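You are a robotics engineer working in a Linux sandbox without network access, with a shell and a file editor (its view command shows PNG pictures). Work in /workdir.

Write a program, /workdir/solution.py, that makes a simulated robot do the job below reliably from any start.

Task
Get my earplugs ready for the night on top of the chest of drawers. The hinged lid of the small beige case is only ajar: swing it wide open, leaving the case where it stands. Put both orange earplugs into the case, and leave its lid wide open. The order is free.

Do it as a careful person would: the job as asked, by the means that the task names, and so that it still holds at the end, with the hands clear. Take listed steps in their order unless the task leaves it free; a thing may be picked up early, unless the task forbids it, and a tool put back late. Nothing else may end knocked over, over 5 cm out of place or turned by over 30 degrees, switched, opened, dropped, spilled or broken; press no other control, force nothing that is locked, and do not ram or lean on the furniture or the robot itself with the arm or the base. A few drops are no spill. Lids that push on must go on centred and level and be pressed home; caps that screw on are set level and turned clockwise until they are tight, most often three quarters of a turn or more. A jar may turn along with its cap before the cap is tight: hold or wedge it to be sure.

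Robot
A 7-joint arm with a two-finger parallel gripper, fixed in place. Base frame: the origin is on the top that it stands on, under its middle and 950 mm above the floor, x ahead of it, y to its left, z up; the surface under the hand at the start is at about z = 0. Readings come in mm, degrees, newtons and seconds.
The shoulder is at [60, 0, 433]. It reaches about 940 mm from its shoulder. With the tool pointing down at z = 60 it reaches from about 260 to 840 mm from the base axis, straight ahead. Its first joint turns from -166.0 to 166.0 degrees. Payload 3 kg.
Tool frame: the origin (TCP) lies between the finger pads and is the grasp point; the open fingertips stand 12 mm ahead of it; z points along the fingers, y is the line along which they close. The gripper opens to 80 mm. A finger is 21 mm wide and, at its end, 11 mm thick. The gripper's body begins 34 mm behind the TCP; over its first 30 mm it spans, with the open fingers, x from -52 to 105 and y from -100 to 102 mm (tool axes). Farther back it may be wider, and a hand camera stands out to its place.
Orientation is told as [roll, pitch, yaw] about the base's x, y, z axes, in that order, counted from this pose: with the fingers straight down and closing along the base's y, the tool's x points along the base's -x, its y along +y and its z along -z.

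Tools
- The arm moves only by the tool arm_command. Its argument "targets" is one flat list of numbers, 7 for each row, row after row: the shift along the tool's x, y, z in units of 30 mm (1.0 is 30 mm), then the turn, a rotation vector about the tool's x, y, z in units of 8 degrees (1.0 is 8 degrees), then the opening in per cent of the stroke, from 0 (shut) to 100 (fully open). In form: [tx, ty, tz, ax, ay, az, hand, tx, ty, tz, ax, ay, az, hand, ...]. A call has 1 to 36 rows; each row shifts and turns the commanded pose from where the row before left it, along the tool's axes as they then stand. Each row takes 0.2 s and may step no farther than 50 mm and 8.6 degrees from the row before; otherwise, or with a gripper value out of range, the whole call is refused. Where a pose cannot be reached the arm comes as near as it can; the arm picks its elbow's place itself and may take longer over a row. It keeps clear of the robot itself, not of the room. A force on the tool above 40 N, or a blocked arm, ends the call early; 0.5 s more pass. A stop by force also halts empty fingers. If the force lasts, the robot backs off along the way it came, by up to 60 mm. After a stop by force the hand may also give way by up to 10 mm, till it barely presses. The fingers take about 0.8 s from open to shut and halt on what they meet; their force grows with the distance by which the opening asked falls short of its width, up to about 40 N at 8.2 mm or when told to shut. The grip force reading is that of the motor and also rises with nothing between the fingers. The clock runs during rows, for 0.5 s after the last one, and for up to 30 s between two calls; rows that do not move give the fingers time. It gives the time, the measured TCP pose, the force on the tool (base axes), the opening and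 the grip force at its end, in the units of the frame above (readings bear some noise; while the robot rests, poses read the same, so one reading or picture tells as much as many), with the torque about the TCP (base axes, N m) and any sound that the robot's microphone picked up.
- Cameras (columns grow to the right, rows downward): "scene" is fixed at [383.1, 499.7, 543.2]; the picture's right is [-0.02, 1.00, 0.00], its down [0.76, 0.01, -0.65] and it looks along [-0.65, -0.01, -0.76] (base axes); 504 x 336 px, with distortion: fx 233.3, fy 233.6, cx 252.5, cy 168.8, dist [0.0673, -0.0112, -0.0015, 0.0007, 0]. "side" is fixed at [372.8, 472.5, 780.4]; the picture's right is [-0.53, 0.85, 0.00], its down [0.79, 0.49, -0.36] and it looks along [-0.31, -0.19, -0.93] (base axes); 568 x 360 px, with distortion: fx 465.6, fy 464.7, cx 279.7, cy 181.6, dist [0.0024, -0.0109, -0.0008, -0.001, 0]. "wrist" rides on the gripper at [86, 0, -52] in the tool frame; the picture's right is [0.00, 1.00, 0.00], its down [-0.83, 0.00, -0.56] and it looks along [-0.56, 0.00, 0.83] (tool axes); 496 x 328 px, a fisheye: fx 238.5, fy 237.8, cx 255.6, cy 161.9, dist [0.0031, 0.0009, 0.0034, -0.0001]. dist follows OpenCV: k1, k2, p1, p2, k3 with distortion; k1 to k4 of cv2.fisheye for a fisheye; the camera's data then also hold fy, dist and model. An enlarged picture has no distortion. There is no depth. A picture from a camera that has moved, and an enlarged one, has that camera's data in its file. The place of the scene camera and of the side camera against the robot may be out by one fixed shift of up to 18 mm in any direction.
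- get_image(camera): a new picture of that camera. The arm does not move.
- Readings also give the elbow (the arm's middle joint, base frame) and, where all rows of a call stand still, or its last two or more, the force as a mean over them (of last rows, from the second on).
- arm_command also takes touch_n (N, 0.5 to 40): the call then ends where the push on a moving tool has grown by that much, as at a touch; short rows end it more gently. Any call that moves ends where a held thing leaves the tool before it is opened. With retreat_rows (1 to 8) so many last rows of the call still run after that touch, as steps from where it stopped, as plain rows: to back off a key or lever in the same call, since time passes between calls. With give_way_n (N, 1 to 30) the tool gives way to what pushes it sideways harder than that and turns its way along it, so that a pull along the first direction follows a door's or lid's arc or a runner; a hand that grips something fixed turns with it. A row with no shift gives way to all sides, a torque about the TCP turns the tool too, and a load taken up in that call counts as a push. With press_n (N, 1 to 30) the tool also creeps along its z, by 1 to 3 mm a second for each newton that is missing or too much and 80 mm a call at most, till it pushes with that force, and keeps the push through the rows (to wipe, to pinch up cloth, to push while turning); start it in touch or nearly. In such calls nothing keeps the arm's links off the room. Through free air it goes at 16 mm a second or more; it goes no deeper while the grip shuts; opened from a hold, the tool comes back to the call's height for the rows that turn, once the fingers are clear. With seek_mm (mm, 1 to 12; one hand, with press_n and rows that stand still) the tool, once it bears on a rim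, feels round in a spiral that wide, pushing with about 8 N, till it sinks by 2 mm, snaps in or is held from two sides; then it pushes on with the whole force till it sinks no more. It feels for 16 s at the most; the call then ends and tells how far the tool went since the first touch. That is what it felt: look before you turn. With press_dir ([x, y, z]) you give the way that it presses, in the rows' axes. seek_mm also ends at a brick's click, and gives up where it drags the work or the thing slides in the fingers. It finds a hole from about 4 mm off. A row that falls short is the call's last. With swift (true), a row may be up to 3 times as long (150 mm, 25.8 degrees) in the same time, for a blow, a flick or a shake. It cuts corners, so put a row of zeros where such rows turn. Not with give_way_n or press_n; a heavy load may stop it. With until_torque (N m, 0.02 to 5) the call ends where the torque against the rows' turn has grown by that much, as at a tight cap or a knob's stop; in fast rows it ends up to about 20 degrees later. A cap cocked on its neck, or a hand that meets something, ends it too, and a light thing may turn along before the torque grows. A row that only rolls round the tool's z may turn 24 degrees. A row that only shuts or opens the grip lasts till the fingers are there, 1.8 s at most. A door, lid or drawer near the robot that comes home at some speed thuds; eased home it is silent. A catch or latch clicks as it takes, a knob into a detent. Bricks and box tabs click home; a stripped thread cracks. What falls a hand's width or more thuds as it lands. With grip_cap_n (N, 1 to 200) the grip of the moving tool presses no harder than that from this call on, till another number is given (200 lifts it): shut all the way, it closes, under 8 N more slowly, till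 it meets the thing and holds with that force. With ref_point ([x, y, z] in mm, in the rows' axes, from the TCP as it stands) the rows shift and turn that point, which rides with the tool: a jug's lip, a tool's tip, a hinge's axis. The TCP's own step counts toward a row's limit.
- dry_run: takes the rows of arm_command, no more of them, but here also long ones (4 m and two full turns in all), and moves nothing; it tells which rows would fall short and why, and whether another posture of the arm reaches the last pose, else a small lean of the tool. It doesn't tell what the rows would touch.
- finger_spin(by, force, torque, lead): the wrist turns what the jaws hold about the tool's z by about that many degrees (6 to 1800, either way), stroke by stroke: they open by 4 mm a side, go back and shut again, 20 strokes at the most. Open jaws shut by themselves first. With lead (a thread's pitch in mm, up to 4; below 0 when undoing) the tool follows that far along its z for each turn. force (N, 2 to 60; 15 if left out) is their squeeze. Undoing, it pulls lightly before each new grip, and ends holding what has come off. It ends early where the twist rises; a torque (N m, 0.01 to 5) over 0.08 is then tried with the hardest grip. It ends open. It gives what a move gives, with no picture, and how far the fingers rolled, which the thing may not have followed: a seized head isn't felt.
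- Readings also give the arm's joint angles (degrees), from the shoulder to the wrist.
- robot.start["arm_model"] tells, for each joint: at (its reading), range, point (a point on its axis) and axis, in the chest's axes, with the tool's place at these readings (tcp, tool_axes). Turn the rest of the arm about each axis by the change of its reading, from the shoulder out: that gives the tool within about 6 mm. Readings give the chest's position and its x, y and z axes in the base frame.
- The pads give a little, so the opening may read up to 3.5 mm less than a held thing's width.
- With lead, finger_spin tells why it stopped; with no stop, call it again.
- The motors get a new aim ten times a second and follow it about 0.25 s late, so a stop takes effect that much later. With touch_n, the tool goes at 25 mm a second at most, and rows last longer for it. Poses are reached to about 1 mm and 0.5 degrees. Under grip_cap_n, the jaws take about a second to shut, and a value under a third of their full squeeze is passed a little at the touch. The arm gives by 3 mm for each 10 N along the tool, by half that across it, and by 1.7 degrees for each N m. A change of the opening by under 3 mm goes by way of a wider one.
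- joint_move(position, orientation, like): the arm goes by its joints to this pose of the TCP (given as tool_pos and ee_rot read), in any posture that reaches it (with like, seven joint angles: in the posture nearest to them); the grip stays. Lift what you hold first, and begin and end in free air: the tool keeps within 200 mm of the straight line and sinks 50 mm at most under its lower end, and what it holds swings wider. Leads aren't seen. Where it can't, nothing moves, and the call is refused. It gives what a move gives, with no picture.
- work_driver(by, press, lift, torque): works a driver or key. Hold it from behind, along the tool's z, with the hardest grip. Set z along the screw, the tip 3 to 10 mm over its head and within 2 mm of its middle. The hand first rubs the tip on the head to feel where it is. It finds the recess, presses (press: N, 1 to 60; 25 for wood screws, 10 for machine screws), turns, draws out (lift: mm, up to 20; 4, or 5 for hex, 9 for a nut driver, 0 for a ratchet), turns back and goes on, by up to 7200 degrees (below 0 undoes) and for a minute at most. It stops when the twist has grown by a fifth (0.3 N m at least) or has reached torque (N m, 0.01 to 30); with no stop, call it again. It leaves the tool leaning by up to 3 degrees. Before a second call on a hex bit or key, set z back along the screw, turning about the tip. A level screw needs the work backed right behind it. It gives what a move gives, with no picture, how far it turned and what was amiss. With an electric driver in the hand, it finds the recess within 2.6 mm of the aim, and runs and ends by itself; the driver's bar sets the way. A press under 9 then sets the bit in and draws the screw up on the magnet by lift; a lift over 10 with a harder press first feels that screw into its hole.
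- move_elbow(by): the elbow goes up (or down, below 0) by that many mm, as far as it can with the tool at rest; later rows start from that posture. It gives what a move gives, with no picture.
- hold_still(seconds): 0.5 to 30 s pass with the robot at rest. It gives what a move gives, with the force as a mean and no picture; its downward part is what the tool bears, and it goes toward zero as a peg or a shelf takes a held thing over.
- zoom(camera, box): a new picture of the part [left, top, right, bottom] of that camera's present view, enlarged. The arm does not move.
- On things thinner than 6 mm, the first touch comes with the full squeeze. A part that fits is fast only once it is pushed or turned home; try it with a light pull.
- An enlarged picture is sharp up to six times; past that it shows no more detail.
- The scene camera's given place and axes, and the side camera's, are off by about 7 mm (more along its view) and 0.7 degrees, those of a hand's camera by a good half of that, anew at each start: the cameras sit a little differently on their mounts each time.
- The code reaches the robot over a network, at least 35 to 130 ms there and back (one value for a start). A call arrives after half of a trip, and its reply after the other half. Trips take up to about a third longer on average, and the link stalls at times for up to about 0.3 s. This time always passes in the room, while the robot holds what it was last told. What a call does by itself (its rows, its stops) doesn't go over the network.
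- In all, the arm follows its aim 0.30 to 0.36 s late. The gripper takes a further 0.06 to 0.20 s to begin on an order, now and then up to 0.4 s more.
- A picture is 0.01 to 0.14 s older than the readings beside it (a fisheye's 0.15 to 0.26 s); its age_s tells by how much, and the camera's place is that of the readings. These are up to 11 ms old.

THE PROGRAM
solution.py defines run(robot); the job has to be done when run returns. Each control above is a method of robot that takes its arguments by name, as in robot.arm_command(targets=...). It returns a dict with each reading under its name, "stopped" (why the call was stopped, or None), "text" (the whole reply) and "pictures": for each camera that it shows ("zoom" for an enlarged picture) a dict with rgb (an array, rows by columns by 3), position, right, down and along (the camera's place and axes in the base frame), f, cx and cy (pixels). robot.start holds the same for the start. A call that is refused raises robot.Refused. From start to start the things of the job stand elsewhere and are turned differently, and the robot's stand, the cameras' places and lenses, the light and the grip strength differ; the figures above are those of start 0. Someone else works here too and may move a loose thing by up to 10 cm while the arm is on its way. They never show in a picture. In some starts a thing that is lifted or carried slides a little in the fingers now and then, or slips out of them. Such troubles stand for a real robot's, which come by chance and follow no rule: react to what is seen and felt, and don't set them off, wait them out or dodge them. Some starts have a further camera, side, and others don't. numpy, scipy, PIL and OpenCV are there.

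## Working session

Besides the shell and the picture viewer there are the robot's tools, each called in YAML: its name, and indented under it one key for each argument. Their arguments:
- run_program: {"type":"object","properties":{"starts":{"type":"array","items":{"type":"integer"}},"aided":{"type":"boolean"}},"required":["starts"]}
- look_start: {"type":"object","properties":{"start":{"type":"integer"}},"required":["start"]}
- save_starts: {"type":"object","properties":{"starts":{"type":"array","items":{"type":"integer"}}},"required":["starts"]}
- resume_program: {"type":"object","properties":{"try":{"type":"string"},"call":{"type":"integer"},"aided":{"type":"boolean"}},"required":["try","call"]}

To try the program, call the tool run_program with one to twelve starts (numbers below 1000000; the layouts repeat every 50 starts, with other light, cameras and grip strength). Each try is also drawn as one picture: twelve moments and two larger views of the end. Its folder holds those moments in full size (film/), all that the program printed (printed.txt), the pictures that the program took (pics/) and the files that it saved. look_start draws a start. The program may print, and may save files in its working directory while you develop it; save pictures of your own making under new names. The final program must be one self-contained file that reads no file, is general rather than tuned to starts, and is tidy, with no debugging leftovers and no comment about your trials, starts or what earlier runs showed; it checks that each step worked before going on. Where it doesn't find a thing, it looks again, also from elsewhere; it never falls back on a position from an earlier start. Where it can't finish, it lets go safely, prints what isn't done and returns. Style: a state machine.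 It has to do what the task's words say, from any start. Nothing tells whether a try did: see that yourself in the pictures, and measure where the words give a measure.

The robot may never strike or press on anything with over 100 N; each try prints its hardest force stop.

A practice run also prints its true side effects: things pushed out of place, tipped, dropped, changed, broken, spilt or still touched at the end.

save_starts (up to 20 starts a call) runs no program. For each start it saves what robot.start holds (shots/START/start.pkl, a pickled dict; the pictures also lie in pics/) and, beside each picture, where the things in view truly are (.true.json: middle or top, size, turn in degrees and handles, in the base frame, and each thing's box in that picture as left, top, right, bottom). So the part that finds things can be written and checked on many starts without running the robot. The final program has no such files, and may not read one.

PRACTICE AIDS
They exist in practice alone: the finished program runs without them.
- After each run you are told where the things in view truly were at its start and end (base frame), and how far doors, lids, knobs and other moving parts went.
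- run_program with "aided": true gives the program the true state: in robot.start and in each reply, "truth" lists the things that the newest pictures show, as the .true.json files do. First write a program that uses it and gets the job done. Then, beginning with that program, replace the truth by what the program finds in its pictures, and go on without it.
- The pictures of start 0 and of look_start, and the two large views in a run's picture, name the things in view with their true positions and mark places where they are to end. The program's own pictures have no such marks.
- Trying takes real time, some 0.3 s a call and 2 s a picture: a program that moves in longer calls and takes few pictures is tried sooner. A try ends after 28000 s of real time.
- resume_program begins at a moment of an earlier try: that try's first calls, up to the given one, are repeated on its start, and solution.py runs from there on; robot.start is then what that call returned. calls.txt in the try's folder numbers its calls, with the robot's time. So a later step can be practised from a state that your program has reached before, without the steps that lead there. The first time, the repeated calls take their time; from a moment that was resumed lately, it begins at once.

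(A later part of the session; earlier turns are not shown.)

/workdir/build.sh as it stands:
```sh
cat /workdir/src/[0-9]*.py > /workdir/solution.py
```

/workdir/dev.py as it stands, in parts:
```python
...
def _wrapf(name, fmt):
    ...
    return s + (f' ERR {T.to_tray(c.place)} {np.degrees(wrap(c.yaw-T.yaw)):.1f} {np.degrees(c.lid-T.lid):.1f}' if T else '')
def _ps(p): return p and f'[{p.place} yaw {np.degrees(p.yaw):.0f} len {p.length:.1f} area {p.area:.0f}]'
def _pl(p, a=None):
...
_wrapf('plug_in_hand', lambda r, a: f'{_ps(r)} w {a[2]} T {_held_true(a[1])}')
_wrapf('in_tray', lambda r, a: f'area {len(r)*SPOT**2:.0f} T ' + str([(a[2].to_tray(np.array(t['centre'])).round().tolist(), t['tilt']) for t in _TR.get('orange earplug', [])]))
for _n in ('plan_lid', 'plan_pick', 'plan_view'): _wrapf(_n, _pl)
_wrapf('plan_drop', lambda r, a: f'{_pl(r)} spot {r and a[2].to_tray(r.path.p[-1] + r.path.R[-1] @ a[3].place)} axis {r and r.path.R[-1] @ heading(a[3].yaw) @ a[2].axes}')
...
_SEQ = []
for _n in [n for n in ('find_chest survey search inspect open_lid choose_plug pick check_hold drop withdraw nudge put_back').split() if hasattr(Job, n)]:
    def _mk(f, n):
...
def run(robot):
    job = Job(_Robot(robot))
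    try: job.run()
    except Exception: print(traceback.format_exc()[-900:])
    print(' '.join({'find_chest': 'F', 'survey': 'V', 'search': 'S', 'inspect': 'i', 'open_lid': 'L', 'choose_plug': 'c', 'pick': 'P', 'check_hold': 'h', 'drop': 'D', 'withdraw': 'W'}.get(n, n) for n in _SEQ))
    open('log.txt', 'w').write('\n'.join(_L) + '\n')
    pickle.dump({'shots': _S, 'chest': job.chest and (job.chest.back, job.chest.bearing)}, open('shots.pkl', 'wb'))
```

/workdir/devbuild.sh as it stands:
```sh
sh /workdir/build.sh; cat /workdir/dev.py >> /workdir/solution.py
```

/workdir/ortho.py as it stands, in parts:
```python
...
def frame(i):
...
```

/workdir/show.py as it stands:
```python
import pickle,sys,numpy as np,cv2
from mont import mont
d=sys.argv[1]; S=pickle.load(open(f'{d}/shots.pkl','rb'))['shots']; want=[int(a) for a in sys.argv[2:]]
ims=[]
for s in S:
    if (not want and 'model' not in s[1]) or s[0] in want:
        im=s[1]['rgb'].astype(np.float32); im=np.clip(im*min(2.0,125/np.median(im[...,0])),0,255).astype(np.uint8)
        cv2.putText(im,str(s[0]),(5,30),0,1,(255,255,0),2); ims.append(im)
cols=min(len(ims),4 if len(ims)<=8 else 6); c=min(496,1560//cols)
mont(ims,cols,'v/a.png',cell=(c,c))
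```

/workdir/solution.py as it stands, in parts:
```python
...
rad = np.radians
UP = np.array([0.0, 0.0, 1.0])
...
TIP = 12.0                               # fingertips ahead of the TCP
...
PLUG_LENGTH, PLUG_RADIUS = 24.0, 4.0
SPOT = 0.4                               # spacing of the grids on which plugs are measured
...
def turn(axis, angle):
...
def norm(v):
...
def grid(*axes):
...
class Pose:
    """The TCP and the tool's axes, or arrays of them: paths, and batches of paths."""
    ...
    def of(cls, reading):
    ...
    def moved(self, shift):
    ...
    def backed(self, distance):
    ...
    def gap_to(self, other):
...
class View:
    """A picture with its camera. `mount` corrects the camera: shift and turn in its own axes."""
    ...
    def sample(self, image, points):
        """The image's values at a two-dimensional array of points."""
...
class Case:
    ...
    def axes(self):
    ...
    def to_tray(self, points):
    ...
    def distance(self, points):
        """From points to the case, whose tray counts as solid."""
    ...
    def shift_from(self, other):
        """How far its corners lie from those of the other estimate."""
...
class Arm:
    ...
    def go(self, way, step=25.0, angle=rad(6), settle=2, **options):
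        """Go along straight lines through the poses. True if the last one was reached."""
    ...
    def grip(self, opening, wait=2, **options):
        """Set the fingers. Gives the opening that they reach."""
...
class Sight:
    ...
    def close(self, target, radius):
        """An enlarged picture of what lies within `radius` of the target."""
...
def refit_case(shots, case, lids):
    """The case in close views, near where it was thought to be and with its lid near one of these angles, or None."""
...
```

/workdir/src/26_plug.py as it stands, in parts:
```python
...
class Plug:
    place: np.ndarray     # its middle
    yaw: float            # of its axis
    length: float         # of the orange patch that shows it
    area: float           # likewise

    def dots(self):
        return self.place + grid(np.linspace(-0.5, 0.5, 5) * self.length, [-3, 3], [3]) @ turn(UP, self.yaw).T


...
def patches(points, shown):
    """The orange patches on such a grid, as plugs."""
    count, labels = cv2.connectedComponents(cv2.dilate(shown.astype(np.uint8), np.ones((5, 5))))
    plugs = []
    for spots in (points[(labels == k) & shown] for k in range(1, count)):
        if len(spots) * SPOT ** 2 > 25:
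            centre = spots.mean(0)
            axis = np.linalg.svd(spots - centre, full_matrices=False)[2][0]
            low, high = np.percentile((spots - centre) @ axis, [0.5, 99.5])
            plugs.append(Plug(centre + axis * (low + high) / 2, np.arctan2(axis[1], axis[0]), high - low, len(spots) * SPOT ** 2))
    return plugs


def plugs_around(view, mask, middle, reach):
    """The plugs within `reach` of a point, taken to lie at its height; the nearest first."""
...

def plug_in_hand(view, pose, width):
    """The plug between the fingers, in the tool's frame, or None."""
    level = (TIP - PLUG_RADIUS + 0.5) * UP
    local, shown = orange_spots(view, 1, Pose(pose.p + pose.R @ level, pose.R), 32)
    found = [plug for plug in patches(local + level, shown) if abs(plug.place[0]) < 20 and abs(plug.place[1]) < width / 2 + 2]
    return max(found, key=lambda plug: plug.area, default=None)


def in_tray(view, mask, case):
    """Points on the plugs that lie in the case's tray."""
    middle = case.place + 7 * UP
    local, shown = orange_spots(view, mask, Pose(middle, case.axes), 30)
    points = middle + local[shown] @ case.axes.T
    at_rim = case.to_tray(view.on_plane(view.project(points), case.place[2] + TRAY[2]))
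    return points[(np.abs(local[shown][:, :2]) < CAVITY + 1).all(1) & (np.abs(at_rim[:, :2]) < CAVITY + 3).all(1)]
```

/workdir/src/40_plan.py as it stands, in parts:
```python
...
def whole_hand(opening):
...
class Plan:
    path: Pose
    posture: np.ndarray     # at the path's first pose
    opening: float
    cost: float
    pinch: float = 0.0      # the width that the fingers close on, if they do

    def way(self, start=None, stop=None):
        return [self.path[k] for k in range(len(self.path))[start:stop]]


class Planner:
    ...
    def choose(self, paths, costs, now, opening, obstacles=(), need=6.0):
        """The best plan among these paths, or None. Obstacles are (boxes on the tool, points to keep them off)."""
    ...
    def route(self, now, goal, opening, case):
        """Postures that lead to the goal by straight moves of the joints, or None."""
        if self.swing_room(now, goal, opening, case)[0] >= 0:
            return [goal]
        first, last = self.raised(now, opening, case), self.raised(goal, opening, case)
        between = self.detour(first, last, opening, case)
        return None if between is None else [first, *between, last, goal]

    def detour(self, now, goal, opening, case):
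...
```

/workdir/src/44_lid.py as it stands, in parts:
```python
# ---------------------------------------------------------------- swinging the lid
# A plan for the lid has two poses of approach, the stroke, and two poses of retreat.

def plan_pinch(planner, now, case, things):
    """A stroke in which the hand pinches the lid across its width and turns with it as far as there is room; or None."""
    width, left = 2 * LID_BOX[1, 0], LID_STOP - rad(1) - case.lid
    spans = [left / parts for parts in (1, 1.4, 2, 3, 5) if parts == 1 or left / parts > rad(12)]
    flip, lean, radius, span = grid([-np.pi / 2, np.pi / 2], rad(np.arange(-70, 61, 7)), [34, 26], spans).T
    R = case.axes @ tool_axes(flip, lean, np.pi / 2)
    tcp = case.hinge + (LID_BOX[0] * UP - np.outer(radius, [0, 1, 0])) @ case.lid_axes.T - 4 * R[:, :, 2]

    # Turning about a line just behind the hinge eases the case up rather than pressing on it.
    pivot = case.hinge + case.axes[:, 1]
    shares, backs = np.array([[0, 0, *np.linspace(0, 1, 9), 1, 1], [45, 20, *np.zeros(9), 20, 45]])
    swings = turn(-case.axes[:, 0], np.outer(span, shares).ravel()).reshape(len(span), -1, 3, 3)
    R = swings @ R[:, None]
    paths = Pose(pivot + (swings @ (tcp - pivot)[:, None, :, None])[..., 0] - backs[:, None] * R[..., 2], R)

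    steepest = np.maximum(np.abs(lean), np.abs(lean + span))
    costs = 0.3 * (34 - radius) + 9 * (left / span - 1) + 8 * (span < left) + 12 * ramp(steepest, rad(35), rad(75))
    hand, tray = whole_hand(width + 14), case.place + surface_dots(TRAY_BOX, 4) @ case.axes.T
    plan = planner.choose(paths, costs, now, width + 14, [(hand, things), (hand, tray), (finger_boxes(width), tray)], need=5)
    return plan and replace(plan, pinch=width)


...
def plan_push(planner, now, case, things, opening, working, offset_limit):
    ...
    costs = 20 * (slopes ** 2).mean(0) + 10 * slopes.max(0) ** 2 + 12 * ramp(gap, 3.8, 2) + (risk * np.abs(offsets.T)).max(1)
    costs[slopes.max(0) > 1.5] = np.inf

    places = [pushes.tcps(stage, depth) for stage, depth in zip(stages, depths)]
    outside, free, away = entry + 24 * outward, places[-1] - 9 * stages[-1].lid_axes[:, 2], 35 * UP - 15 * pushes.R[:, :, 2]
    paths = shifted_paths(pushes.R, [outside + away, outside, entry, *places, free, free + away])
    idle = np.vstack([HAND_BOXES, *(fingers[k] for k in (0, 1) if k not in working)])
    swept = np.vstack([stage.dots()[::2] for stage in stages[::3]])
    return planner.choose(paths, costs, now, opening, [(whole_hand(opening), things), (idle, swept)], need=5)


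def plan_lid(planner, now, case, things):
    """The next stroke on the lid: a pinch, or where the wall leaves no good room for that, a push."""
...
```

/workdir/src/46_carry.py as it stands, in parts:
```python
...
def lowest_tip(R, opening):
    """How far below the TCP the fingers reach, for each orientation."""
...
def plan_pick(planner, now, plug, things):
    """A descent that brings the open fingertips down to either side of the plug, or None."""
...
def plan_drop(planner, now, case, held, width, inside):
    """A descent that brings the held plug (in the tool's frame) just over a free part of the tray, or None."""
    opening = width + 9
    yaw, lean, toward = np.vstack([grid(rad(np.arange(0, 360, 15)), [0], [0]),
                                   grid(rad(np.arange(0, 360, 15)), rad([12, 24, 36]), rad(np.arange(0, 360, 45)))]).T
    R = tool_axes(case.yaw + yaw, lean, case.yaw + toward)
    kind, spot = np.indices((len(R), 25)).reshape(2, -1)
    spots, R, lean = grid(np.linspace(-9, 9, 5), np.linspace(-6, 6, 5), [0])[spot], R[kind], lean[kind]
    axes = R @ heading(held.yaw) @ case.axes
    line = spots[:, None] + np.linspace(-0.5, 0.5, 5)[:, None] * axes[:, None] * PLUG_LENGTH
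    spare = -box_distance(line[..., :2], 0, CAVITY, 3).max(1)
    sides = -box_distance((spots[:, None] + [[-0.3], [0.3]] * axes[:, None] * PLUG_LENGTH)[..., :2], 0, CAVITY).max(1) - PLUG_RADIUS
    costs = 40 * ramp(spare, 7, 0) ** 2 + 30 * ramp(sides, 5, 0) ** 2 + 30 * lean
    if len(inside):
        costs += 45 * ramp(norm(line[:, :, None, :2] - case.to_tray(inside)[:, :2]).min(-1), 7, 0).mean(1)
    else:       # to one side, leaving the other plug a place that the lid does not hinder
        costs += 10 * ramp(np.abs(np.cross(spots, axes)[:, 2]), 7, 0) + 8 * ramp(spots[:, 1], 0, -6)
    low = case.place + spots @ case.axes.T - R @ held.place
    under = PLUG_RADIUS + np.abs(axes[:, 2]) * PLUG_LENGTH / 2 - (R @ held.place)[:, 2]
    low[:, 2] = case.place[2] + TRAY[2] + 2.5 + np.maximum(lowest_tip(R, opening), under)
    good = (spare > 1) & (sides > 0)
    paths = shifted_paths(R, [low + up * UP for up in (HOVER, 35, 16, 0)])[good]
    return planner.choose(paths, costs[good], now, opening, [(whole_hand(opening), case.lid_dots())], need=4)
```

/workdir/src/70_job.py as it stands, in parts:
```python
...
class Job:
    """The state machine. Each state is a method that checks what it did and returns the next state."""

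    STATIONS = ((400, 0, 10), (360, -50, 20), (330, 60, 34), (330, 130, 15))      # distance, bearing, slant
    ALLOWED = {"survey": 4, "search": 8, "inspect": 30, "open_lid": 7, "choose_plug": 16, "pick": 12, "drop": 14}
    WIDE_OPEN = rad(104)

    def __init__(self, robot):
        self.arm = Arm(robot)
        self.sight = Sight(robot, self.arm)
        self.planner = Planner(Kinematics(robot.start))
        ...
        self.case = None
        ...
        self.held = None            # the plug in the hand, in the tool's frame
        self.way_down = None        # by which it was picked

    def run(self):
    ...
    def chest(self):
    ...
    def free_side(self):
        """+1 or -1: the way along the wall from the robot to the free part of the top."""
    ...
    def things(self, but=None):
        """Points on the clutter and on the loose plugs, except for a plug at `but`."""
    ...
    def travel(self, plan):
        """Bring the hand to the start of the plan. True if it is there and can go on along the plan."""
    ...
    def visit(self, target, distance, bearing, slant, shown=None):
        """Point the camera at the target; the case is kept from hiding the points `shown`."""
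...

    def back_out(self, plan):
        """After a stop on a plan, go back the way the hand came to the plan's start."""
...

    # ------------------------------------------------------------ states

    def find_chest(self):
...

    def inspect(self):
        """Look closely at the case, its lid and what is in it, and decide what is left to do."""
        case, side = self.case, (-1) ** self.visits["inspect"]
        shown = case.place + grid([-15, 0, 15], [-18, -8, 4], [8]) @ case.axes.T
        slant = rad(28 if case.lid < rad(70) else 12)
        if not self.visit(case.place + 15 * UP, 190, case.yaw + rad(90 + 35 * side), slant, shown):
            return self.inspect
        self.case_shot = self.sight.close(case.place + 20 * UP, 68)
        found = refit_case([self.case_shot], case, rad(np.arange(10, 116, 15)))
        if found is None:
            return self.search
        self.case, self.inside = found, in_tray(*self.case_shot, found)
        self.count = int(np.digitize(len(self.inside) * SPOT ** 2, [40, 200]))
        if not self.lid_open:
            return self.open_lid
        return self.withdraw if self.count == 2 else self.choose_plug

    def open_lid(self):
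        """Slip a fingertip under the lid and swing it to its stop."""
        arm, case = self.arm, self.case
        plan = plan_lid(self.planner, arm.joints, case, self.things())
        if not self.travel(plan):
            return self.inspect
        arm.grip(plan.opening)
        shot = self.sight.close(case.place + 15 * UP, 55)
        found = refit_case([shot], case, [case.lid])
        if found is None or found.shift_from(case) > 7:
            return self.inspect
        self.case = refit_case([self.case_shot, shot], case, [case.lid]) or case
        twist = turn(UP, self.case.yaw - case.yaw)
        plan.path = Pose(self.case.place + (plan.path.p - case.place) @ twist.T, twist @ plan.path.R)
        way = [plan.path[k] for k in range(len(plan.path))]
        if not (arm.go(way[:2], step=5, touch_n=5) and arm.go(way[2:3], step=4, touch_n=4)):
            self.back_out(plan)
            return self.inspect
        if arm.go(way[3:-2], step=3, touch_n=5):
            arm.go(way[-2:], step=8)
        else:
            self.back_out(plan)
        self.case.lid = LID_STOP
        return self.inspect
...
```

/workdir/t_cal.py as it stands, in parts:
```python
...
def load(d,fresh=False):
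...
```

```bash
cd /workdir; cat runs/014_start0/log.txt | cut -c1-220; ls runs/014_start0
```

```text
find_chest call 0 t 0.0
    fit_chest [ 59.4 551.5  -5. ] 135.0 score 3.03 (6.3s)
survey call 0 t 0.0
    plan_view cost 6 op 80 lean 19 at [233.6 393.4 304.2] q [ 61.   0.   3. 136.   7.  62.  15.] (0.2s)
    pic 4
    plan_view cost 6 op 80 lean 19 at [232.6 423.6 265.6] q [ 56.   4.   7. 140.  24.  46.  50.] (0.2s)
    pic 7
    plan_view cost 4 op 80 lean 1 at [287.8 322.2 214.8] q [ 54.   1.   1. 158.   2.  21. -52.] (0.2s)
    pic 11
    plan_view cost 3 op 80 lean 19 at [282.2 419.2 236.6] q [ 59.   7.   4. 144. -42.  28. -75.] (0.2s)
    pic 14
    calibrate [-1.3 -7.9  0.3] [-0.1 -0.2  0.8] z -1.3 n 1396 (4.7s)
    refine_chest [102.9 579.5  -1.3] 134.6 con 0.62 (2.7s)
search call 14 t 24.8
    fit_case 3v [187.4 392.1  -1.3] yaw 18.0 lid 29.5 ERR [ 0.1 -1.  -1.3] -1.0 -0.1 sup 0.63 (1.4s)
    plug_spots [[309.0, 450.0, 3.0], [197.0, 478.0, 3.0]] (0.5s)
inspect call 14 t 24.8
    plan_view cost 11 op 80 lean 1 at [186.6 370.  118.8] q [ 70.  20.   1. 155.   1.   4. -18.] (0.2s)
    pic 17
    fit_case 1v [187.  393.2  -1.3] yaw 18.8 lid 29.4 ERR [ 0.   0.2 -1.3] -0.2 -0.2 sup 0.74 (0.7s)
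    in_tray area 0 T [([39.0, 80.0, 5.0], 90), ([137.0, 17.0, 5.0], 90)] (0.0s)
open_lid call 17 t 38.4
    plan_lid cost 14 op 20 lean 45 at [222.  409.5  94.3] q [ 55.  31.  -5. 142.  96.  46.  25.] (3.1s)
    grip 20 -> 20.2 0.1 [247.  354.7  82.6] [0.8, 0.3, 0.2]
    pic 23
    fit_case 1v [187.7 393.3  -1.3] yaw 17.6 lid 29.0 ERR [ 0.7  0.1 -1.3] -1.4 -0.6 sup 0.69 (0.7s)
    fit_case 2v [187.6 393.4  -1.3] yaw 18.7 lid 28.9 ERR [ 0.6  0.2 -1.3] -0.3 -0.7 sup 0.65 (1.2s)
inspect call 27 t 69.3
    plan_view cost 10 op 20 lean 9 at [165.3 409.7 132.4] q [ 79.  20.  -3. 147. -24.  18. -45.] (0.2s)
    pic 32
    fit_case 1v [183.6 413.7  -1.3] yaw 44.4 lid 67.9 ERR [ 0.9 -1.3 -1.3] 0.4 0.4 sup 0.99 (0.8s)
    in_tray area 0 T [([57.0, 38.0, 5.0], 90), ([118.0, -61.0, 5.0], 90)] (0.0s)
open_lid call 32 t 78.2
    plan_lid cost 4 op 20 lean 52 at [201.4 425.9  96.7] q [ 58.  41.  -4. 117.  43.  69.  16.] (9.6s)
    grip 20 -> 20.2 0.0 [233.3 415.2  98.2] [0.4, 0.3, -0.4]
    pic 36
    fit_case 1v [183.3 414.6  -1.3] yaw 44.4 lid 66.9 ERR [ 1.3 -0.5 -1.3] 0.4 -0.6 sup 0.63 (0.7s)
    fit_case 2v [183.5 414.3  -1.3] yaw 44.3 lid 67.4 ERR [ 1.3 -0.9 -1.3] 0.3 -0.1 sup 0.60 (1.2s)
inspect call 40 t 108.5
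    plan_view cost 8 op 20 lean 9 at [179.  441.5 132.4] q [ 74.  24.   1. 138.  -9.  27. -16.] (0.2s)
    pic 43
    fit_case 1v [172.7 428.7  -1.3] yaw 67.3 lid 77.8 ERR [-0.1 -0.8 -1.3] -0.7 0.2 sup 1.23 (0.7s)
    in_tray area 0 T [([58.0, -3.0, 5.0], 90), ([76.0, -118.0, 5.0], 90)] (0.0s)
open_lid call 43 t 112.1
    plan_lid cost 3 op 20 lean 0 at [155.5 435.9 113.2] q [ 74.  22.  -0. 146.  -0.  12. -83.] (10.3s)
    grip 20 -> 20.2 0.0 [178.4 426.2 128.1] [0.6, -0.3, 0.0]
    pic 47
    fit_case 1v [173.2 428.8  -1.3] yaw 67.8 lid 78.2 ERR [ 0.3 -1.1 -1.3] -0.2 0.6 sup 1.13 (0.7s)
    fit_case 2v [172.8 428.6  -1.3] yaw 67.3 lid 77.9 ERR [-0.1 -0.9 -1.3] -0.7 0.3 sup 1.09 (1.2s)
inspect call 51 t 143.2
    plan_view cost 8 op 20 lean 19 at [158.  425.4 120. ] q [ 76.  24.  -2. 142. -74.  17. -46.] (0.2s)
    pic 55
    fit_case 1v [172.2 430.1  -1.3] yaw 67.3 lid 112.6 ERR [ 0.6 -1.1 -1.3] 0.3 0.1 sup 1.11 (0.8s)
    in_tray area 0 T [([57.0, -4.0, 5.0], 90), ([75.0, -119.0, 5.0], 90)] (0.0s)
choose_plug call 55 t 148.2
    plan_view cost 6 op 20 lean 19 at [301.8 436.8 109. ] q [  61.   33.   -0.  143.   -0.  -15. -180.] (0.2s)
    pic 59
    plugs_around [[312.4 452.5   2.7] yaw 45 len 23.8 area 122] T [([198.0, 481.0, 4.0], 135.0), ([311.0, 453.0, 4.0], 135.0)] (0.0s)
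pick call 59 t 155.6
    plan_pick cost 1 op 26 lean 0 at [312.4 452.5  10.7] q [  61.   38.    0.  128.   -0.   13. -164.] (0.3s)
    grip 26 -> 26.1 0.1 [312.3 452.9  68.4] [0.3, -0.5, -0.1]
    pic 63
    plugs_around [[312.  452.1   2.7] yaw 45 len 25.5 area 144] T [([198.0, 481.0, 4.0], 135.0), ([311.0, 453.0, 4.0], 135.0)] (0.0s)
    STOP 65 arm_command stopped in row 7: the force on the tool changed by as much as was asked; the commanded pose now lies on the row's line, as far along as the tool got [311.8, 452.1, 11.9] [-0.4, -0.5, -0.4]
    grip 0 -> 7.6 6.7 [312.2 451.5  13. ] [-0.8, -0.3, -1.4]
check_hold call 68 t 173.4
    pic 70
    plug_in_hand [[9.2 1.  8.5] yaw -0 len 14.4 area 47] w 7.6 T [[0.2, -0.0, 9.0]] (0.0s)
drop call 70 t 174.6
    plan_drop cost 9 op 17 lean 0 at [173.5 413.9  29. ] q [  50.   31.   15.  142.  -48.   11. -197.] spot [-9.   0.  21.8] axis [0.5 0.9 0. ] (1.3s)
    pic 74
    plug_in_hand [[6.9 1.3 8.5] yaw -2 len 15.1 area 41] w 7.6 T [[-0.5, 0.2, 8.6]] (0.0s)
    fit_case 1v [172.2 431.1  -1.3] yaw 66.8 lid 111.9 ERR [ 1.4 -0.7 -1.3] -0.2 -0.6 sup 0.48 (0.6s)
    grip 16.6 -> 16.6 0.1 [170.9 416.   28.9] [-0.6, -0.2, 0.0]
inspect call 77 t 191.5
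    plan_view cost 14 op 17 lean 9 at [174.1 427.2 121. ] q [ 74.  24.   0. 141. -19.  22. -30.] (0.3s)
    pic 82
    fit_case 1v [171.6 429.5  -1.3] yaw 66.4 lid 114.1 ERR [-0.2 -0.8 -1.3] -0.6 1.6 sup 1.09 (0.7s)
    in_tray area 130 T [([58.0, -4.0, 5.0], 90), ([12.0, -2.0, 10.0], 90)] (0.0s)
choose_plug call 82 t 201.7
    plan_view cost 6 op 17 lean 19 at [192.7 463.8 109. ] q [  74.   32.   -0.  146.   -0.  -17. -180.] (0.2s)
    pic 87
    plugs_around [[199.3 480.8   2.7] yaw 44 len 23.7 area 120] [[178.2 438.3   2.7] yaw -27 len 23.0 area 114] T [([198.0, 481.0, 4.0], 135.0), ([178.0, 440.0, 9.0], -123.0)] (0.0s)
pick call 87 t 210.4
    plan_pick cost 1 op 26 lean 0 at [199.3 480.8  10.7] q [  74.   37.    0.  132.   -0.   11. -151.] (0.3s)
    grip 26 -> 25.6 0.0 [199.9 481.   68.7] [-0.6, 0.7, 0.4]
    pic 92
    plugs_around [[198.7 480.2   2.7] yaw 45 len 25.5 area 145] T [([198.0, 481.0, 4.0], 135.0), ([178.0, 440.0, 9.0], -123.0)] (0.0s)
    STOP 94 arm_command stopped in row 8: the force on the tool changed by as much as was asked; the commanded pose now lies on the row's line, as far along as the tool got [199.0, 480.8, 12.0] [0.2, -1.1, 0.2]
    grip 0 -> 7.6 8.9 [198.9 479.7  12.9] [-0.3, -0.7, 1.2]
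check_hold call 97 t 231.9
    pic 99
    plug_in_hand [[9.  1.3 8.5] yaw -1 len 14.0 area 46] w 7.6 T [[-0.1, -0.2, 8.5]] (0.0s)
drop call 99 t 233.0
    plan_drop cost 5 op 17 lean 0 at [171.9 416.6  29. ] q [  59.   30.    9.  144.  -35.    8. -190.] spot [-4.5 -0.  21.8] axis [0.7 0.7 0. ] (6.0s)
    pic 102
    plug_in_hand [[4.9 1.3 8.5] yaw -0 len 19.8 area 51] w 7.6 T [[-0.1, -0.1, 8.4]] (0.0s)
    fit_case 1v [172.4 430.2  -1.3] yaw 67.5 lid 112.4 ERR [ 0.7 -1.3 -1.3] 0.5 -0.1 sup 0.77 (0.6s)
drop call 102 t 242.2
    plan_drop cost 8 op 17 lean 0 at [171.7 420.7  29. ] q [  51.   32.   16.  141.  -47.   11. -196.] spot [-4.5 -0.  21.8] axis [0.5 0.9 0. ] (5.4s)
    pic 105
    plug_in_hand [[5.1 0.7 8.5] yaw -2 len 19.5 area 44] w 7.6 T [[0.2, 0.3, 8.5]] (0.0s)
    fit_case 1v [171.  430.7  -1.3] yaw 67.3 lid 110.5 ERR [ 0.7  0.3 -1.3] 0.3 -2.0 sup 0.59 (0.6s)
    grip 16.6 -> 16.4 0.0 [171.9 422.1  28.7] [0.2, 0.5, 1.1]
inspect call 108 t 259.9
    plan_view cost 10 op 17 lean 19 at [156.7 426.5 120. ] q [ 76.  24.  -1. 142. -73.  17. -46.] (0.2s)
    pic 113
    fit_case 1v [172.2 429.8  -1.3] yaw 67.2 lid 112.6 ERR [ 0.3 -1.2 -1.3] 0.2 0.0 sup 1.13 (0.7s)
    in_tray area 263 T [([-4.0, -1.0, 10.0], 90), ([12.0, -1.0, 10.0], 90)] (0.0s)
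withdraw call 113 t 269.5
    plan_view cost 7 op 17 lean 19 at [241.9 386.5 307.9] q [ 60.  -0.   2. 136.   7.  62.  14.] (0.2s)
calls.txt
film
film.png
log.txt
pics
printed.txt
shots.pkl
solution.py
```

```bash
cd /workdir; python show.py runs/014_start0; cat shots/0/*.true.json 2>/dev/null | head -50; ls shots/0 shots/0/pics
```

```text
shots/0:
pics
start.pkl

shots/0/pics:
000_scene.json
000_scene.png
000_scene.true.json
000_side.json
000_side.png
000_side.true.json
000_wrist.json
000_wrist.png
000_wrist.true.json
```

View /workdir/v/a.png

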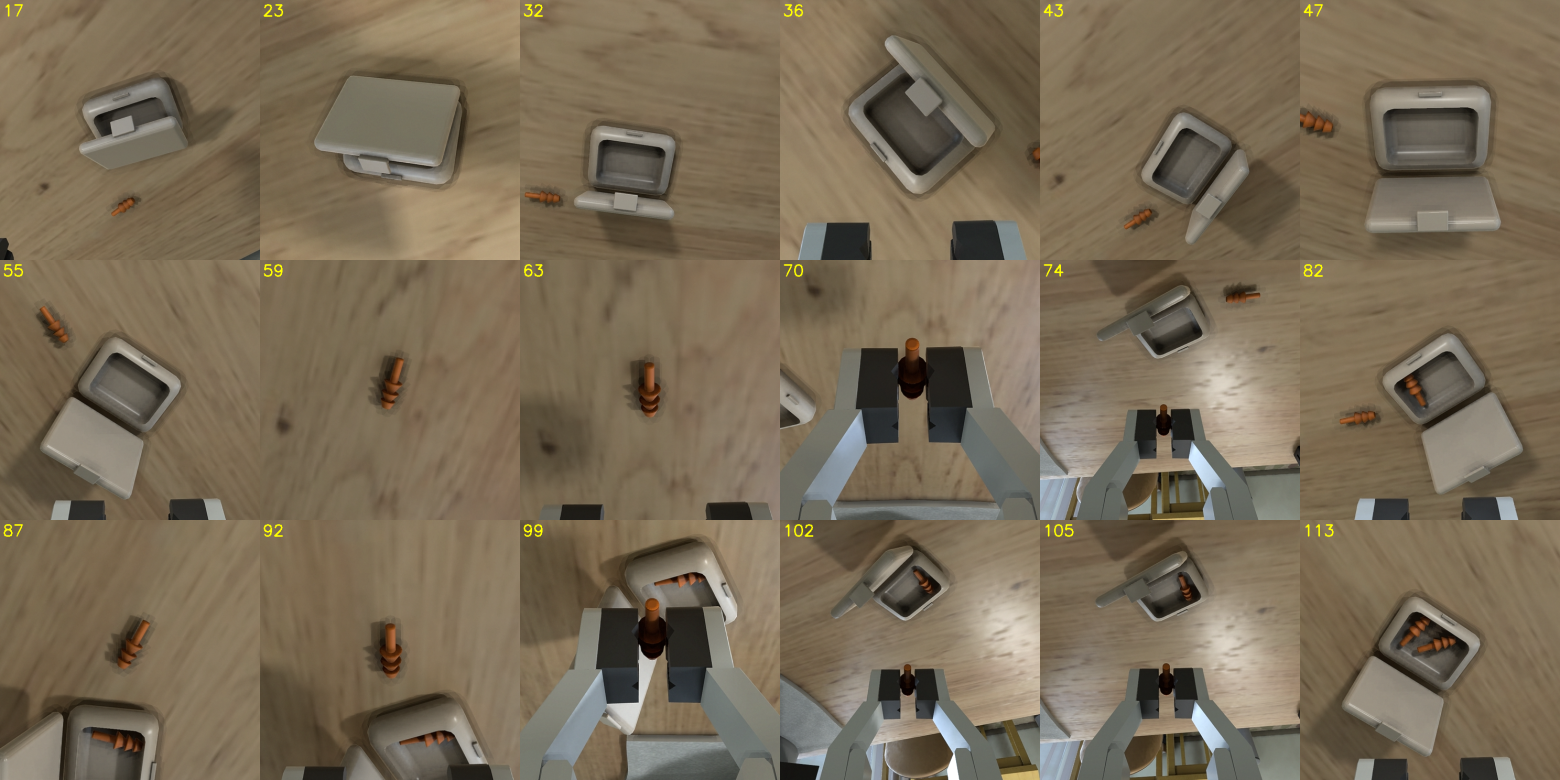

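```bash
cd /workdir; python - <<'E'
import json
for t in json.load(open('shots/0/pics/000_side.true.json')) if isinstance(json.load(open('shots/0/pics/000_side.true.json')),list) else json.load(open('shots/0/pics/000_side.true.json')).items(): print(str(t)[:1800])
E
cat runs/014_start0/printed.txt; cat runs/014_start0/calls.txt | head -30 | cut -c1-150
```

```text
('time_s', 0.0)
('things', [{'name': 'earplug case lid', 'centre': [185.0, 397.0, 28.0], 'moves': 'turns', 'axis': [-0.95, -0.32, 0.0], 'pivot': [180.0, 413.0, 15.0], 'now': 29.6, 'shut_open': [0.0, 115.0], 'box': [285, 217, 313, 255]}, {'name': 'orange earplug', 'centre': [198.0, 481.0, 4.0], 'size': [8.0, 8.0, 24.0], 'yaw': 135.0, 'tilt': 90, 'foot_top_z': [0.0, 8.0], 'box': [335, 265, 341, 279]}, {'name': 'beige earplug case', 'centre': [187.0, 393.0, 8.0], 'size': [52.0, 40.0, 15.0], 'yaw': 19.0, 'tilt': 0, 'foot_top_z': [0.0, 15.0], 'box': [281, 221, 304, 255]}, {'name': 'orange earplug', 'centre': [311.0, 453.0, 4.0], 'size': [8.0, 8.0, 24.0], 'yaw': 135.0, 'tilt': 90, 'foot_top_z': [0.0, 8.0], 'box': [285, 315, 290, 330]}, {'name': 'face cloth', 'centre': [2.0, 113.0, 3.0], 'corners': [[-8.0, -109.0, 3.0], [214.0, 96.0, 3.0], [13.0, 324.0, 3.0], [-209.0, 119.0, 3.0]], 'top_z': 5.0, 'box': [146, 51, 313, 166]}])
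Done: both earplugs lie in the case and its lid is wide open.
F V S i L i L i L i c P h D i c P h D D i W
1 9.3 s joint_move
2 11.2 s joint_move
3 12.3 s hold_still
4 12.4 s get_image
5 14.4 s joint_move
6 15.5 s hold_still
7 15.7 s get_image
8 18.0 s joint_move
9 20.2 s joint_move
10 21.3 s hold_still
11 21.4 s get_image
12 23.7 s joint_move
13 24.8 s hold_still
14 24.9 s get_image
15 37.3 s joint_move
16 38.4 s hold_still
17 38.5 s zoom
18 45.9 s joint_move
19 48.0 s joint_move
20 50.1 s joint_move
21 52.1 s arm_command
22 53.2 s hold_still
23 53.4 s zoom
24 58.7 s arm_command
25 61.1 s arm_command
26 66.5 s arm_command
27 69.3 s arm_command
28 73.3 s joint_move
29 75.5 s joint_move
30 77.1 s joint_move
```

```bash
cd /workdir; python - <<'E'
import re
def sub(path, old, new):
    s=open(path).read(); assert s.count(old)==1, (path, old[:60], s.count(old)); open(path,'w').write(s.replace(old,new))

sub('src/40_plan.py', '''    cost: float
    pinch: float = 0.0      # the width that the fingers close on, if they do
''', '''    cost: float
''')
sub('src/40_plan.py', '''        return None if between is None else [first, *between, last, goal]
''', '''        if between is None:
            return None
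        stops = [first, *between, last, goal]
        return [stop for before, stop in zip([now] + stops, stops) if stop is not before]
''')
sub('src/44_lid.py', '''# ---------------------------------------------------------------- swinging the lid
# A plan for the lid has two poses of approach, the stroke, and two poses of retreat.

''', '''# ---------------------------------------------------------------- swinging the lid

@dataclass
class Stroke(Plan):
    """A plan for the lid. Its path has three poses that lead to the lid, the stroke, and two poses of retreat."""
    lid: float            # the angle at which it leaves the lid
    pinch: float = 0.0    # the width that the fingers close on, if they do


''')
sub('src/44_lid.py', '''    return plan and replace(plan, pinch=width)
''', '''    return plan and Stroke(**vars(plan), lid=case.lid + plan.path[0].gap_to(plan.path[-1])[1], pinch=width)
''')
sub('src/44_lid.py', '''    return planner.choose(paths, costs, now, opening, [(whole_hand(opening), things), (idle, swept)], need=5)
''', '''    plan = planner.choose(paths, costs, now, opening, [(whole_hand(opening), things), (idle, swept)], need=5)
    return plan and Stroke(**vars(plan), lid=end)
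''')
sub('src/46_carry.py', '''case.to_tray(inside)[:, :2]).min(-1), 7, 0).mean(1)''', '''case.to_tray(inside[::13])[:, :2]).min(-1), 7, 0).mean(1)''')

s=open('src/26_plug.py').read()
a=s.index('def plug_in_hand'); b=s.index('def in_tray')
s=s[:a]+'''def plug_in_hand(view, pose, width):
    """The plug that holds the fingers this far apart, in the tool's frame.

    Most of it lies in deep shade, so it is placed by its side toward the camera.
    """
    lengthwise = width < PLUG_LENGTH / 2
    along, level = np.arange(-24, 34, SPOT), TIP - PLUG_RADIUS + 0.5
    local = grid(along, np.linspace(-3, 3, 7), [level]).reshape(len(along), -1, 3)
    red, green, _ = cv2.split(view.sample(cv2.GaussianBlur(view.rgb.astype(np.float32), (0, 0), 1.5), pose.p + local @ pose.R.T))
    shown = ((red > 1.55 * green + 3).sum(1) > 1).astype(np.uint8)
    _, _, runs, _ = cv2.connectedComponentsWithStats(cv2.morphologyEx(shown[None], cv2.MORPH_CLOSE, np.ones((1, 9))))
    first, _, count = max(runs[1:, :3], key=lambda run: run[2], default=(0, 0, 0))
    middle = along[first + count - 1] - (PLUG_LENGTH / 2 + 3.5 if lengthwise else 2 * PLUG_RADIUS - 1) if count * SPOT > 5 else 0
    return Plug(np.array([np.clip(middle, -12, 12), 0, level]), 0 if lengthwise else np.pi / 2, PLUG_LENGTH)


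'''+s[b:]
s=s.replace('''    length: float         # of the orange patch that shows it
    area: float           # likewise

    def dots(self):
        return self.place + grid(np.linspace(-0.5, 0.5, 5) * self.length, [-3, 3], [3]) @ turn(UP, self.yaw).T
''','''    length: float         # of the orange patch that shows it
''').replace(', high - low, len(spots) * SPOT ** 2))', ', high - low))')
open('src/26_plug.py','w').write(s)

s=open('src/70_job.py').read()
a=s.index('    def inspect(self):')
s=s[:a]+'''    def inspect(self):
        """Look closely at the case, its lid and what is in it, and decide what is left to do."""
        case, side = self.case, (-1) ** self.visits["inspect"]
        shown = case.place + grid([-15, 0, 15], [-18, -8, 4], [8]) @ case.axes.T
        slant = rad(28 if case.lid < rad(70) else 12)
        if not self.visit(case.place + 15 * UP, 190, case.yaw + rad(90 + 35 * side), slant, shown):
            return self.inspect
        self.case_shot = self.sight.close(case.place + 20 * UP, 68)
        found = refit_case([self.case_shot], case, rad(np.arange(10, 116, 15)))
        if found is None:
            return self.search
        self.case, self.inside = found, in_tray(*self.case_shot, found)
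        self.count = int(np.digitize(len(self.inside) * SPOT ** 2, [40, 200]))
        if self.held:
            return self.drop if self.lid_open else self.put_down
        if not self.lid_open:
            return self.open_lid
        return self.withdraw if self.count == 2 else self.choose_plug

    def open_lid(self):
        """Swing the lid by one stroke: pinch it lightly and turn with it, or push it from below."""
        arm, case = self.arm, self.case
        plan = plan_lid(self.planner, arm.joints, case, self.things())
        if not self.travel(plan):
            return self.inspect
        arm.grip(plan.opening)
        shot = self.sight.close(case.place + 15 * UP, 55)
        found = refit_case([shot], case, [case.lid])
        if found is None or found.shift_from(case) > 7:
            return self.inspect
        self.case = refit_case([self.case_shot, shot], case, [case.lid]) or case
        twist = turn(UP, self.case.yaw - case.yaw)
        plan.path = Pose(self.case.place + (plan.path.p - case.place) @ twist.T, twist @ plan.path.R)
        ready = arm.go(plan.way(0, 3), step=5, touch_n=4)
        if ready and plan.pinch:
            ready = abs(arm.grip(0, wait=6, grip_cap_n=3) - plan.pinch) < 3
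        swung = ready and arm.go(plan.way(3, -2), step=6, angle=rad(4))
        if plan.pinch:
            arm.grip(plan.opening, wait=3)
        if swung:
            self.case = replace(self.case, lid=plan.lid)
            arm.go(plan.way(-2), step=10)
        else:
            self.back_out(plan)
        return self.inspect

    def choose_plug(self):
        """Look closely at the next orange spot, to see whether it is a plug and how it lies."""
        if not self.spots:
            return self.search
        spot = self.spots.pop(0)
        offset = spot - self.planner.kin.points[0]
        if not self.visit(spot, 190, np.arctan2(offset[1], offset[0]) + np.pi, rad(12)):
            return self.choose_plug
        shot = self.sight.close(spot, 55)
        loose = [plug for plug in plugs_around(*shot, spot, 50) if plug.length > 12 and self.case.distance(plug.place) > 0]
        if not loose:
            return self.choose_plug
        self.plug = loose[0]
        return self.pick

    def pick(self):
        """Lower the fingertips to the top on either side of the plug, pinch it gently and lift it."""
        arm, plug = self.arm, self.plug
        plan = self.plan_for_plug()
        if not self.travel(plan):
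            self.spots.append(plug.place)
            return self.choose_plug
        arm.grip(plan.opening)
        found = plugs_around(*self.sight.close(plug.place, 45), plug.place, 40)
        if not found or norm(found[0].place - plug.place) > 5 or abs(np.sin(found[0].yaw - plug.yaw)) > 0.2:
            self.spots[:0] = [near.place for near in found[:1]]
            return self.choose_plug
        plan.path = plan.path.moved(found[0].place - plug.place)
        low = plan.path[-1]
        if not arm.go([plan.path[0], low.moved(4 * UP)], step=5, touch_n=4):
            self.back_out(plan)
            self.spots.insert(0, plug.place)
            return self.choose_plug
        arm.go([low.moved(-4 * UP)], step=0.7, touch_n=2.5)
        arm.go([Pose(np.array([*low.p[:2], arm.pose.p[2] + 0.8]), low.R)])
        arm.grip(0, wait=6, grip_cap_n=10)
        arm.go([plan.path[0]], step=10)
        return self.check_hold

    def check_hold(self):
        """See how the plug lies between the fingers. If it is not there, look for it under the hand."""
        self.look_at_hand()
        if self.held:
            return self.drop
        self.arm.grip(26)
        self.spots.insert(0, np.array([*self.arm.pose.p[:2], self.plug.place[2]]))
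        return self.inspect

    def drop(self):
        """Carry the plug to just over the tray and let it go."""
        arm, case, held = self.arm, self.case, self.held
        plan = plan_drop(self.planner, arm.joints, case, held, arm.reading["opening"], self.inside)
        if not self.travel(plan):
            return self.check_hold
        shot = self.look_at_hand(also=case.place)
        if not self.held:
            return self.check_hold
        found = refit_case([shot], case, [case.lid])
        if found is None or found.shift_from(case) > 6:
            return self.inspect
        slide = plan.path.R[0] @ (self.held.place - held.place)
        if norm(slide) > 4:
            return self.drop
        plan.path = plan.path.moved((found.place - case.place - slide) * [1, 1, 0])
        if not arm.go([plan.path[0], plan.path[-1]], step=5, touch_n=3):
            self.back_out(plan)
            return self.check_hold
        arm.grip(plan.opening, wait=4)
        self.held = None
        arm.go([plan.path[0]], step=10)
        return self.inspect

    def put_down(self):
        """Lay the held plug back where it was picked or, failing that, on what is under the hand."""
        arm = self.arm
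        self.travel(self.plan_for_plug())
        above = arm.aim
        depth = above.p[2] - self.chest.height - lowest_tip(above.R, 26) - 2
        arm.go([above.moved(-depth * UP)], step=5, touch_n=3)
        arm.grip(arm.reading["opening"] + 9, wait=4)
        self.held = None
        self.spots.insert(0, np.array([*arm.pose.p[:2], self.plug.place[2]]))
        arm.go([above], step=10)
        return self.inspect

    def withdraw(self):
        """Take the hand well away from the case."""
        away = self.visit(self.middle(), 400, self.chest.bearing - self.free_side() * np.pi / 2, rad(10))
        return None if away or self.case.distance(self.arm.pose.p) > 60 else self.withdraw

    def give_up(self, trouble):
        """Put down what the hand holds and say what is not done."""
        left = [] if self.lid_open else ["the lid is not wide open"]
        if self.count < 2:
            left.append(f"only {self.count} of the 2 earplugs were seen in the case")
        if self.held:
            self.put_down()
        print(f"Stopped because {trouble}. Not done: {'; '.join(left) or 'taking the hand away'}.")


def run(robot):
    Job(robot).run()
'''
s=s.replace('''    # ------------------------------------------------------------ states
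''','''    def plan_for_plug(self):
        around = np.vstack([self.things(but=self.plug.place), self.case.dots()])
        return plan_pick(self.planner, self.arm.joints, self.plug, around)

    def look_at_hand(self, also=None):
        """Take a close view of the fingertips and of the point `also`, and note what the fingers hold."""
        tips = self.arm.pose.backed(PLUG_RADIUS - TIP).p
        shot = self.sight.close(tips, 30) if also is None else self.sight.close(0.65 * tips + 0.35 * also, 62)
        width = self.arm.reading["opening"]
        self.held = plug_in_hand(shot[0], self.arm.pose, width) if width > 1.5 else None
        return shot

    # ------------------------------------------------------------ states
''')
s=s.replace('''        self.way_down = None        # by which it was picked
''','')
s=s.replace('''"inspect": 30, "open_lid": 7, "choose_plug": 16, "pick": 12, "drop": 14}''','''"inspect": 40, "open_lid": 12, "choose_plug": 20, "pick": 14, "drop": 16,
               "withdraw": 2}''')
open('src/70_job.py','w').write(s)

s=open('dev.py').read()
s=s.replace(" len {p.length:.1f} area {p.area:.0f}]'", " len {p.length:.1f}]'").replace("nudge put_back","put_down")
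s=s.replace("for _n in ('plan_lid', 'plan_pick', 'plan_view'): _wrapf(_n, _pl)", "for _n in ('plan_pick', 'plan_view'): _wrapf(_n, _pl)\n_wrapf('plan_lid', lambda r, a: f'{_pl(r)} ' + (f'pinch {r.pinch} to {np.degrees(r.lid):.0f}' if r else ''))")
s=s.replace("_wrapf('in_tray', lambda r, a: f'area", "_AREA = []\n_wrapf('in_tray', lambda r, a: (_AREA.append(round(len(r)*SPOT**2)) or '') + f'area")
s=s.replace("    open('log.txt'", "    print('areas', [a for a in _AREA if a], 'stops', sum('STOP' in l and 'as was asked' not in l for l in _L), 'travelfail', sum('TRAVEL' in l for l in _L))\n    open('log.txt'")
open('dev.py','w').write(s)
E
sh devbuild.sh; cat > t_hand.py <<'E'
import pickle,sys,glob
from solution import *
for d in sys.argv[1:]:
    S=pickle.load(open(f'{d}/shots.pkl','rb'))['shots']
    for n,pic,rd,mount,tr in S:
        if 1.5<rd['opening']<12 and 'model' not in pic:
            pose=Pose.of(rd); T=[((np.array(t['centre'])-pose.p)@pose.R).round(1).tolist() for t in tr.get('orange earplug',[]) if norm(np.array(t['centre'])-pose.p)<30]
            print(d,n,plug_in_hand(View(pic,mount),pose,rd['opening']).place,T)
E
python t_hand.py runs/014_start0
```

```text
runs/014_start0 70 [0.1 0.  8.5] [[0.2, -0.0, 9.0]]
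runs/014_start0 74 [-1.9  0.   8.5] [[-0.5, 0.2, 8.6]]
runs/014_start0 99 [0.1 0.  8.5] [[-0.1, -0.2, 8.5]]
runs/014_start0 102 [-1.5  0.   8.5] [[-0.1, -0.1, 8.4]]
runs/014_start0 105 [-1.1  0.   8.5] [[0.2, 0.3, 8.5]]
```

```bash
cd /workdir; sed -i 's|PLUG_LENGTH / 2 + 3.5 if|PLUG_LENGTH / 2 + 3 if|' src/26_plug.py; sh devbuild.sh; python -c "import solution"
```

```text
(no output)
```

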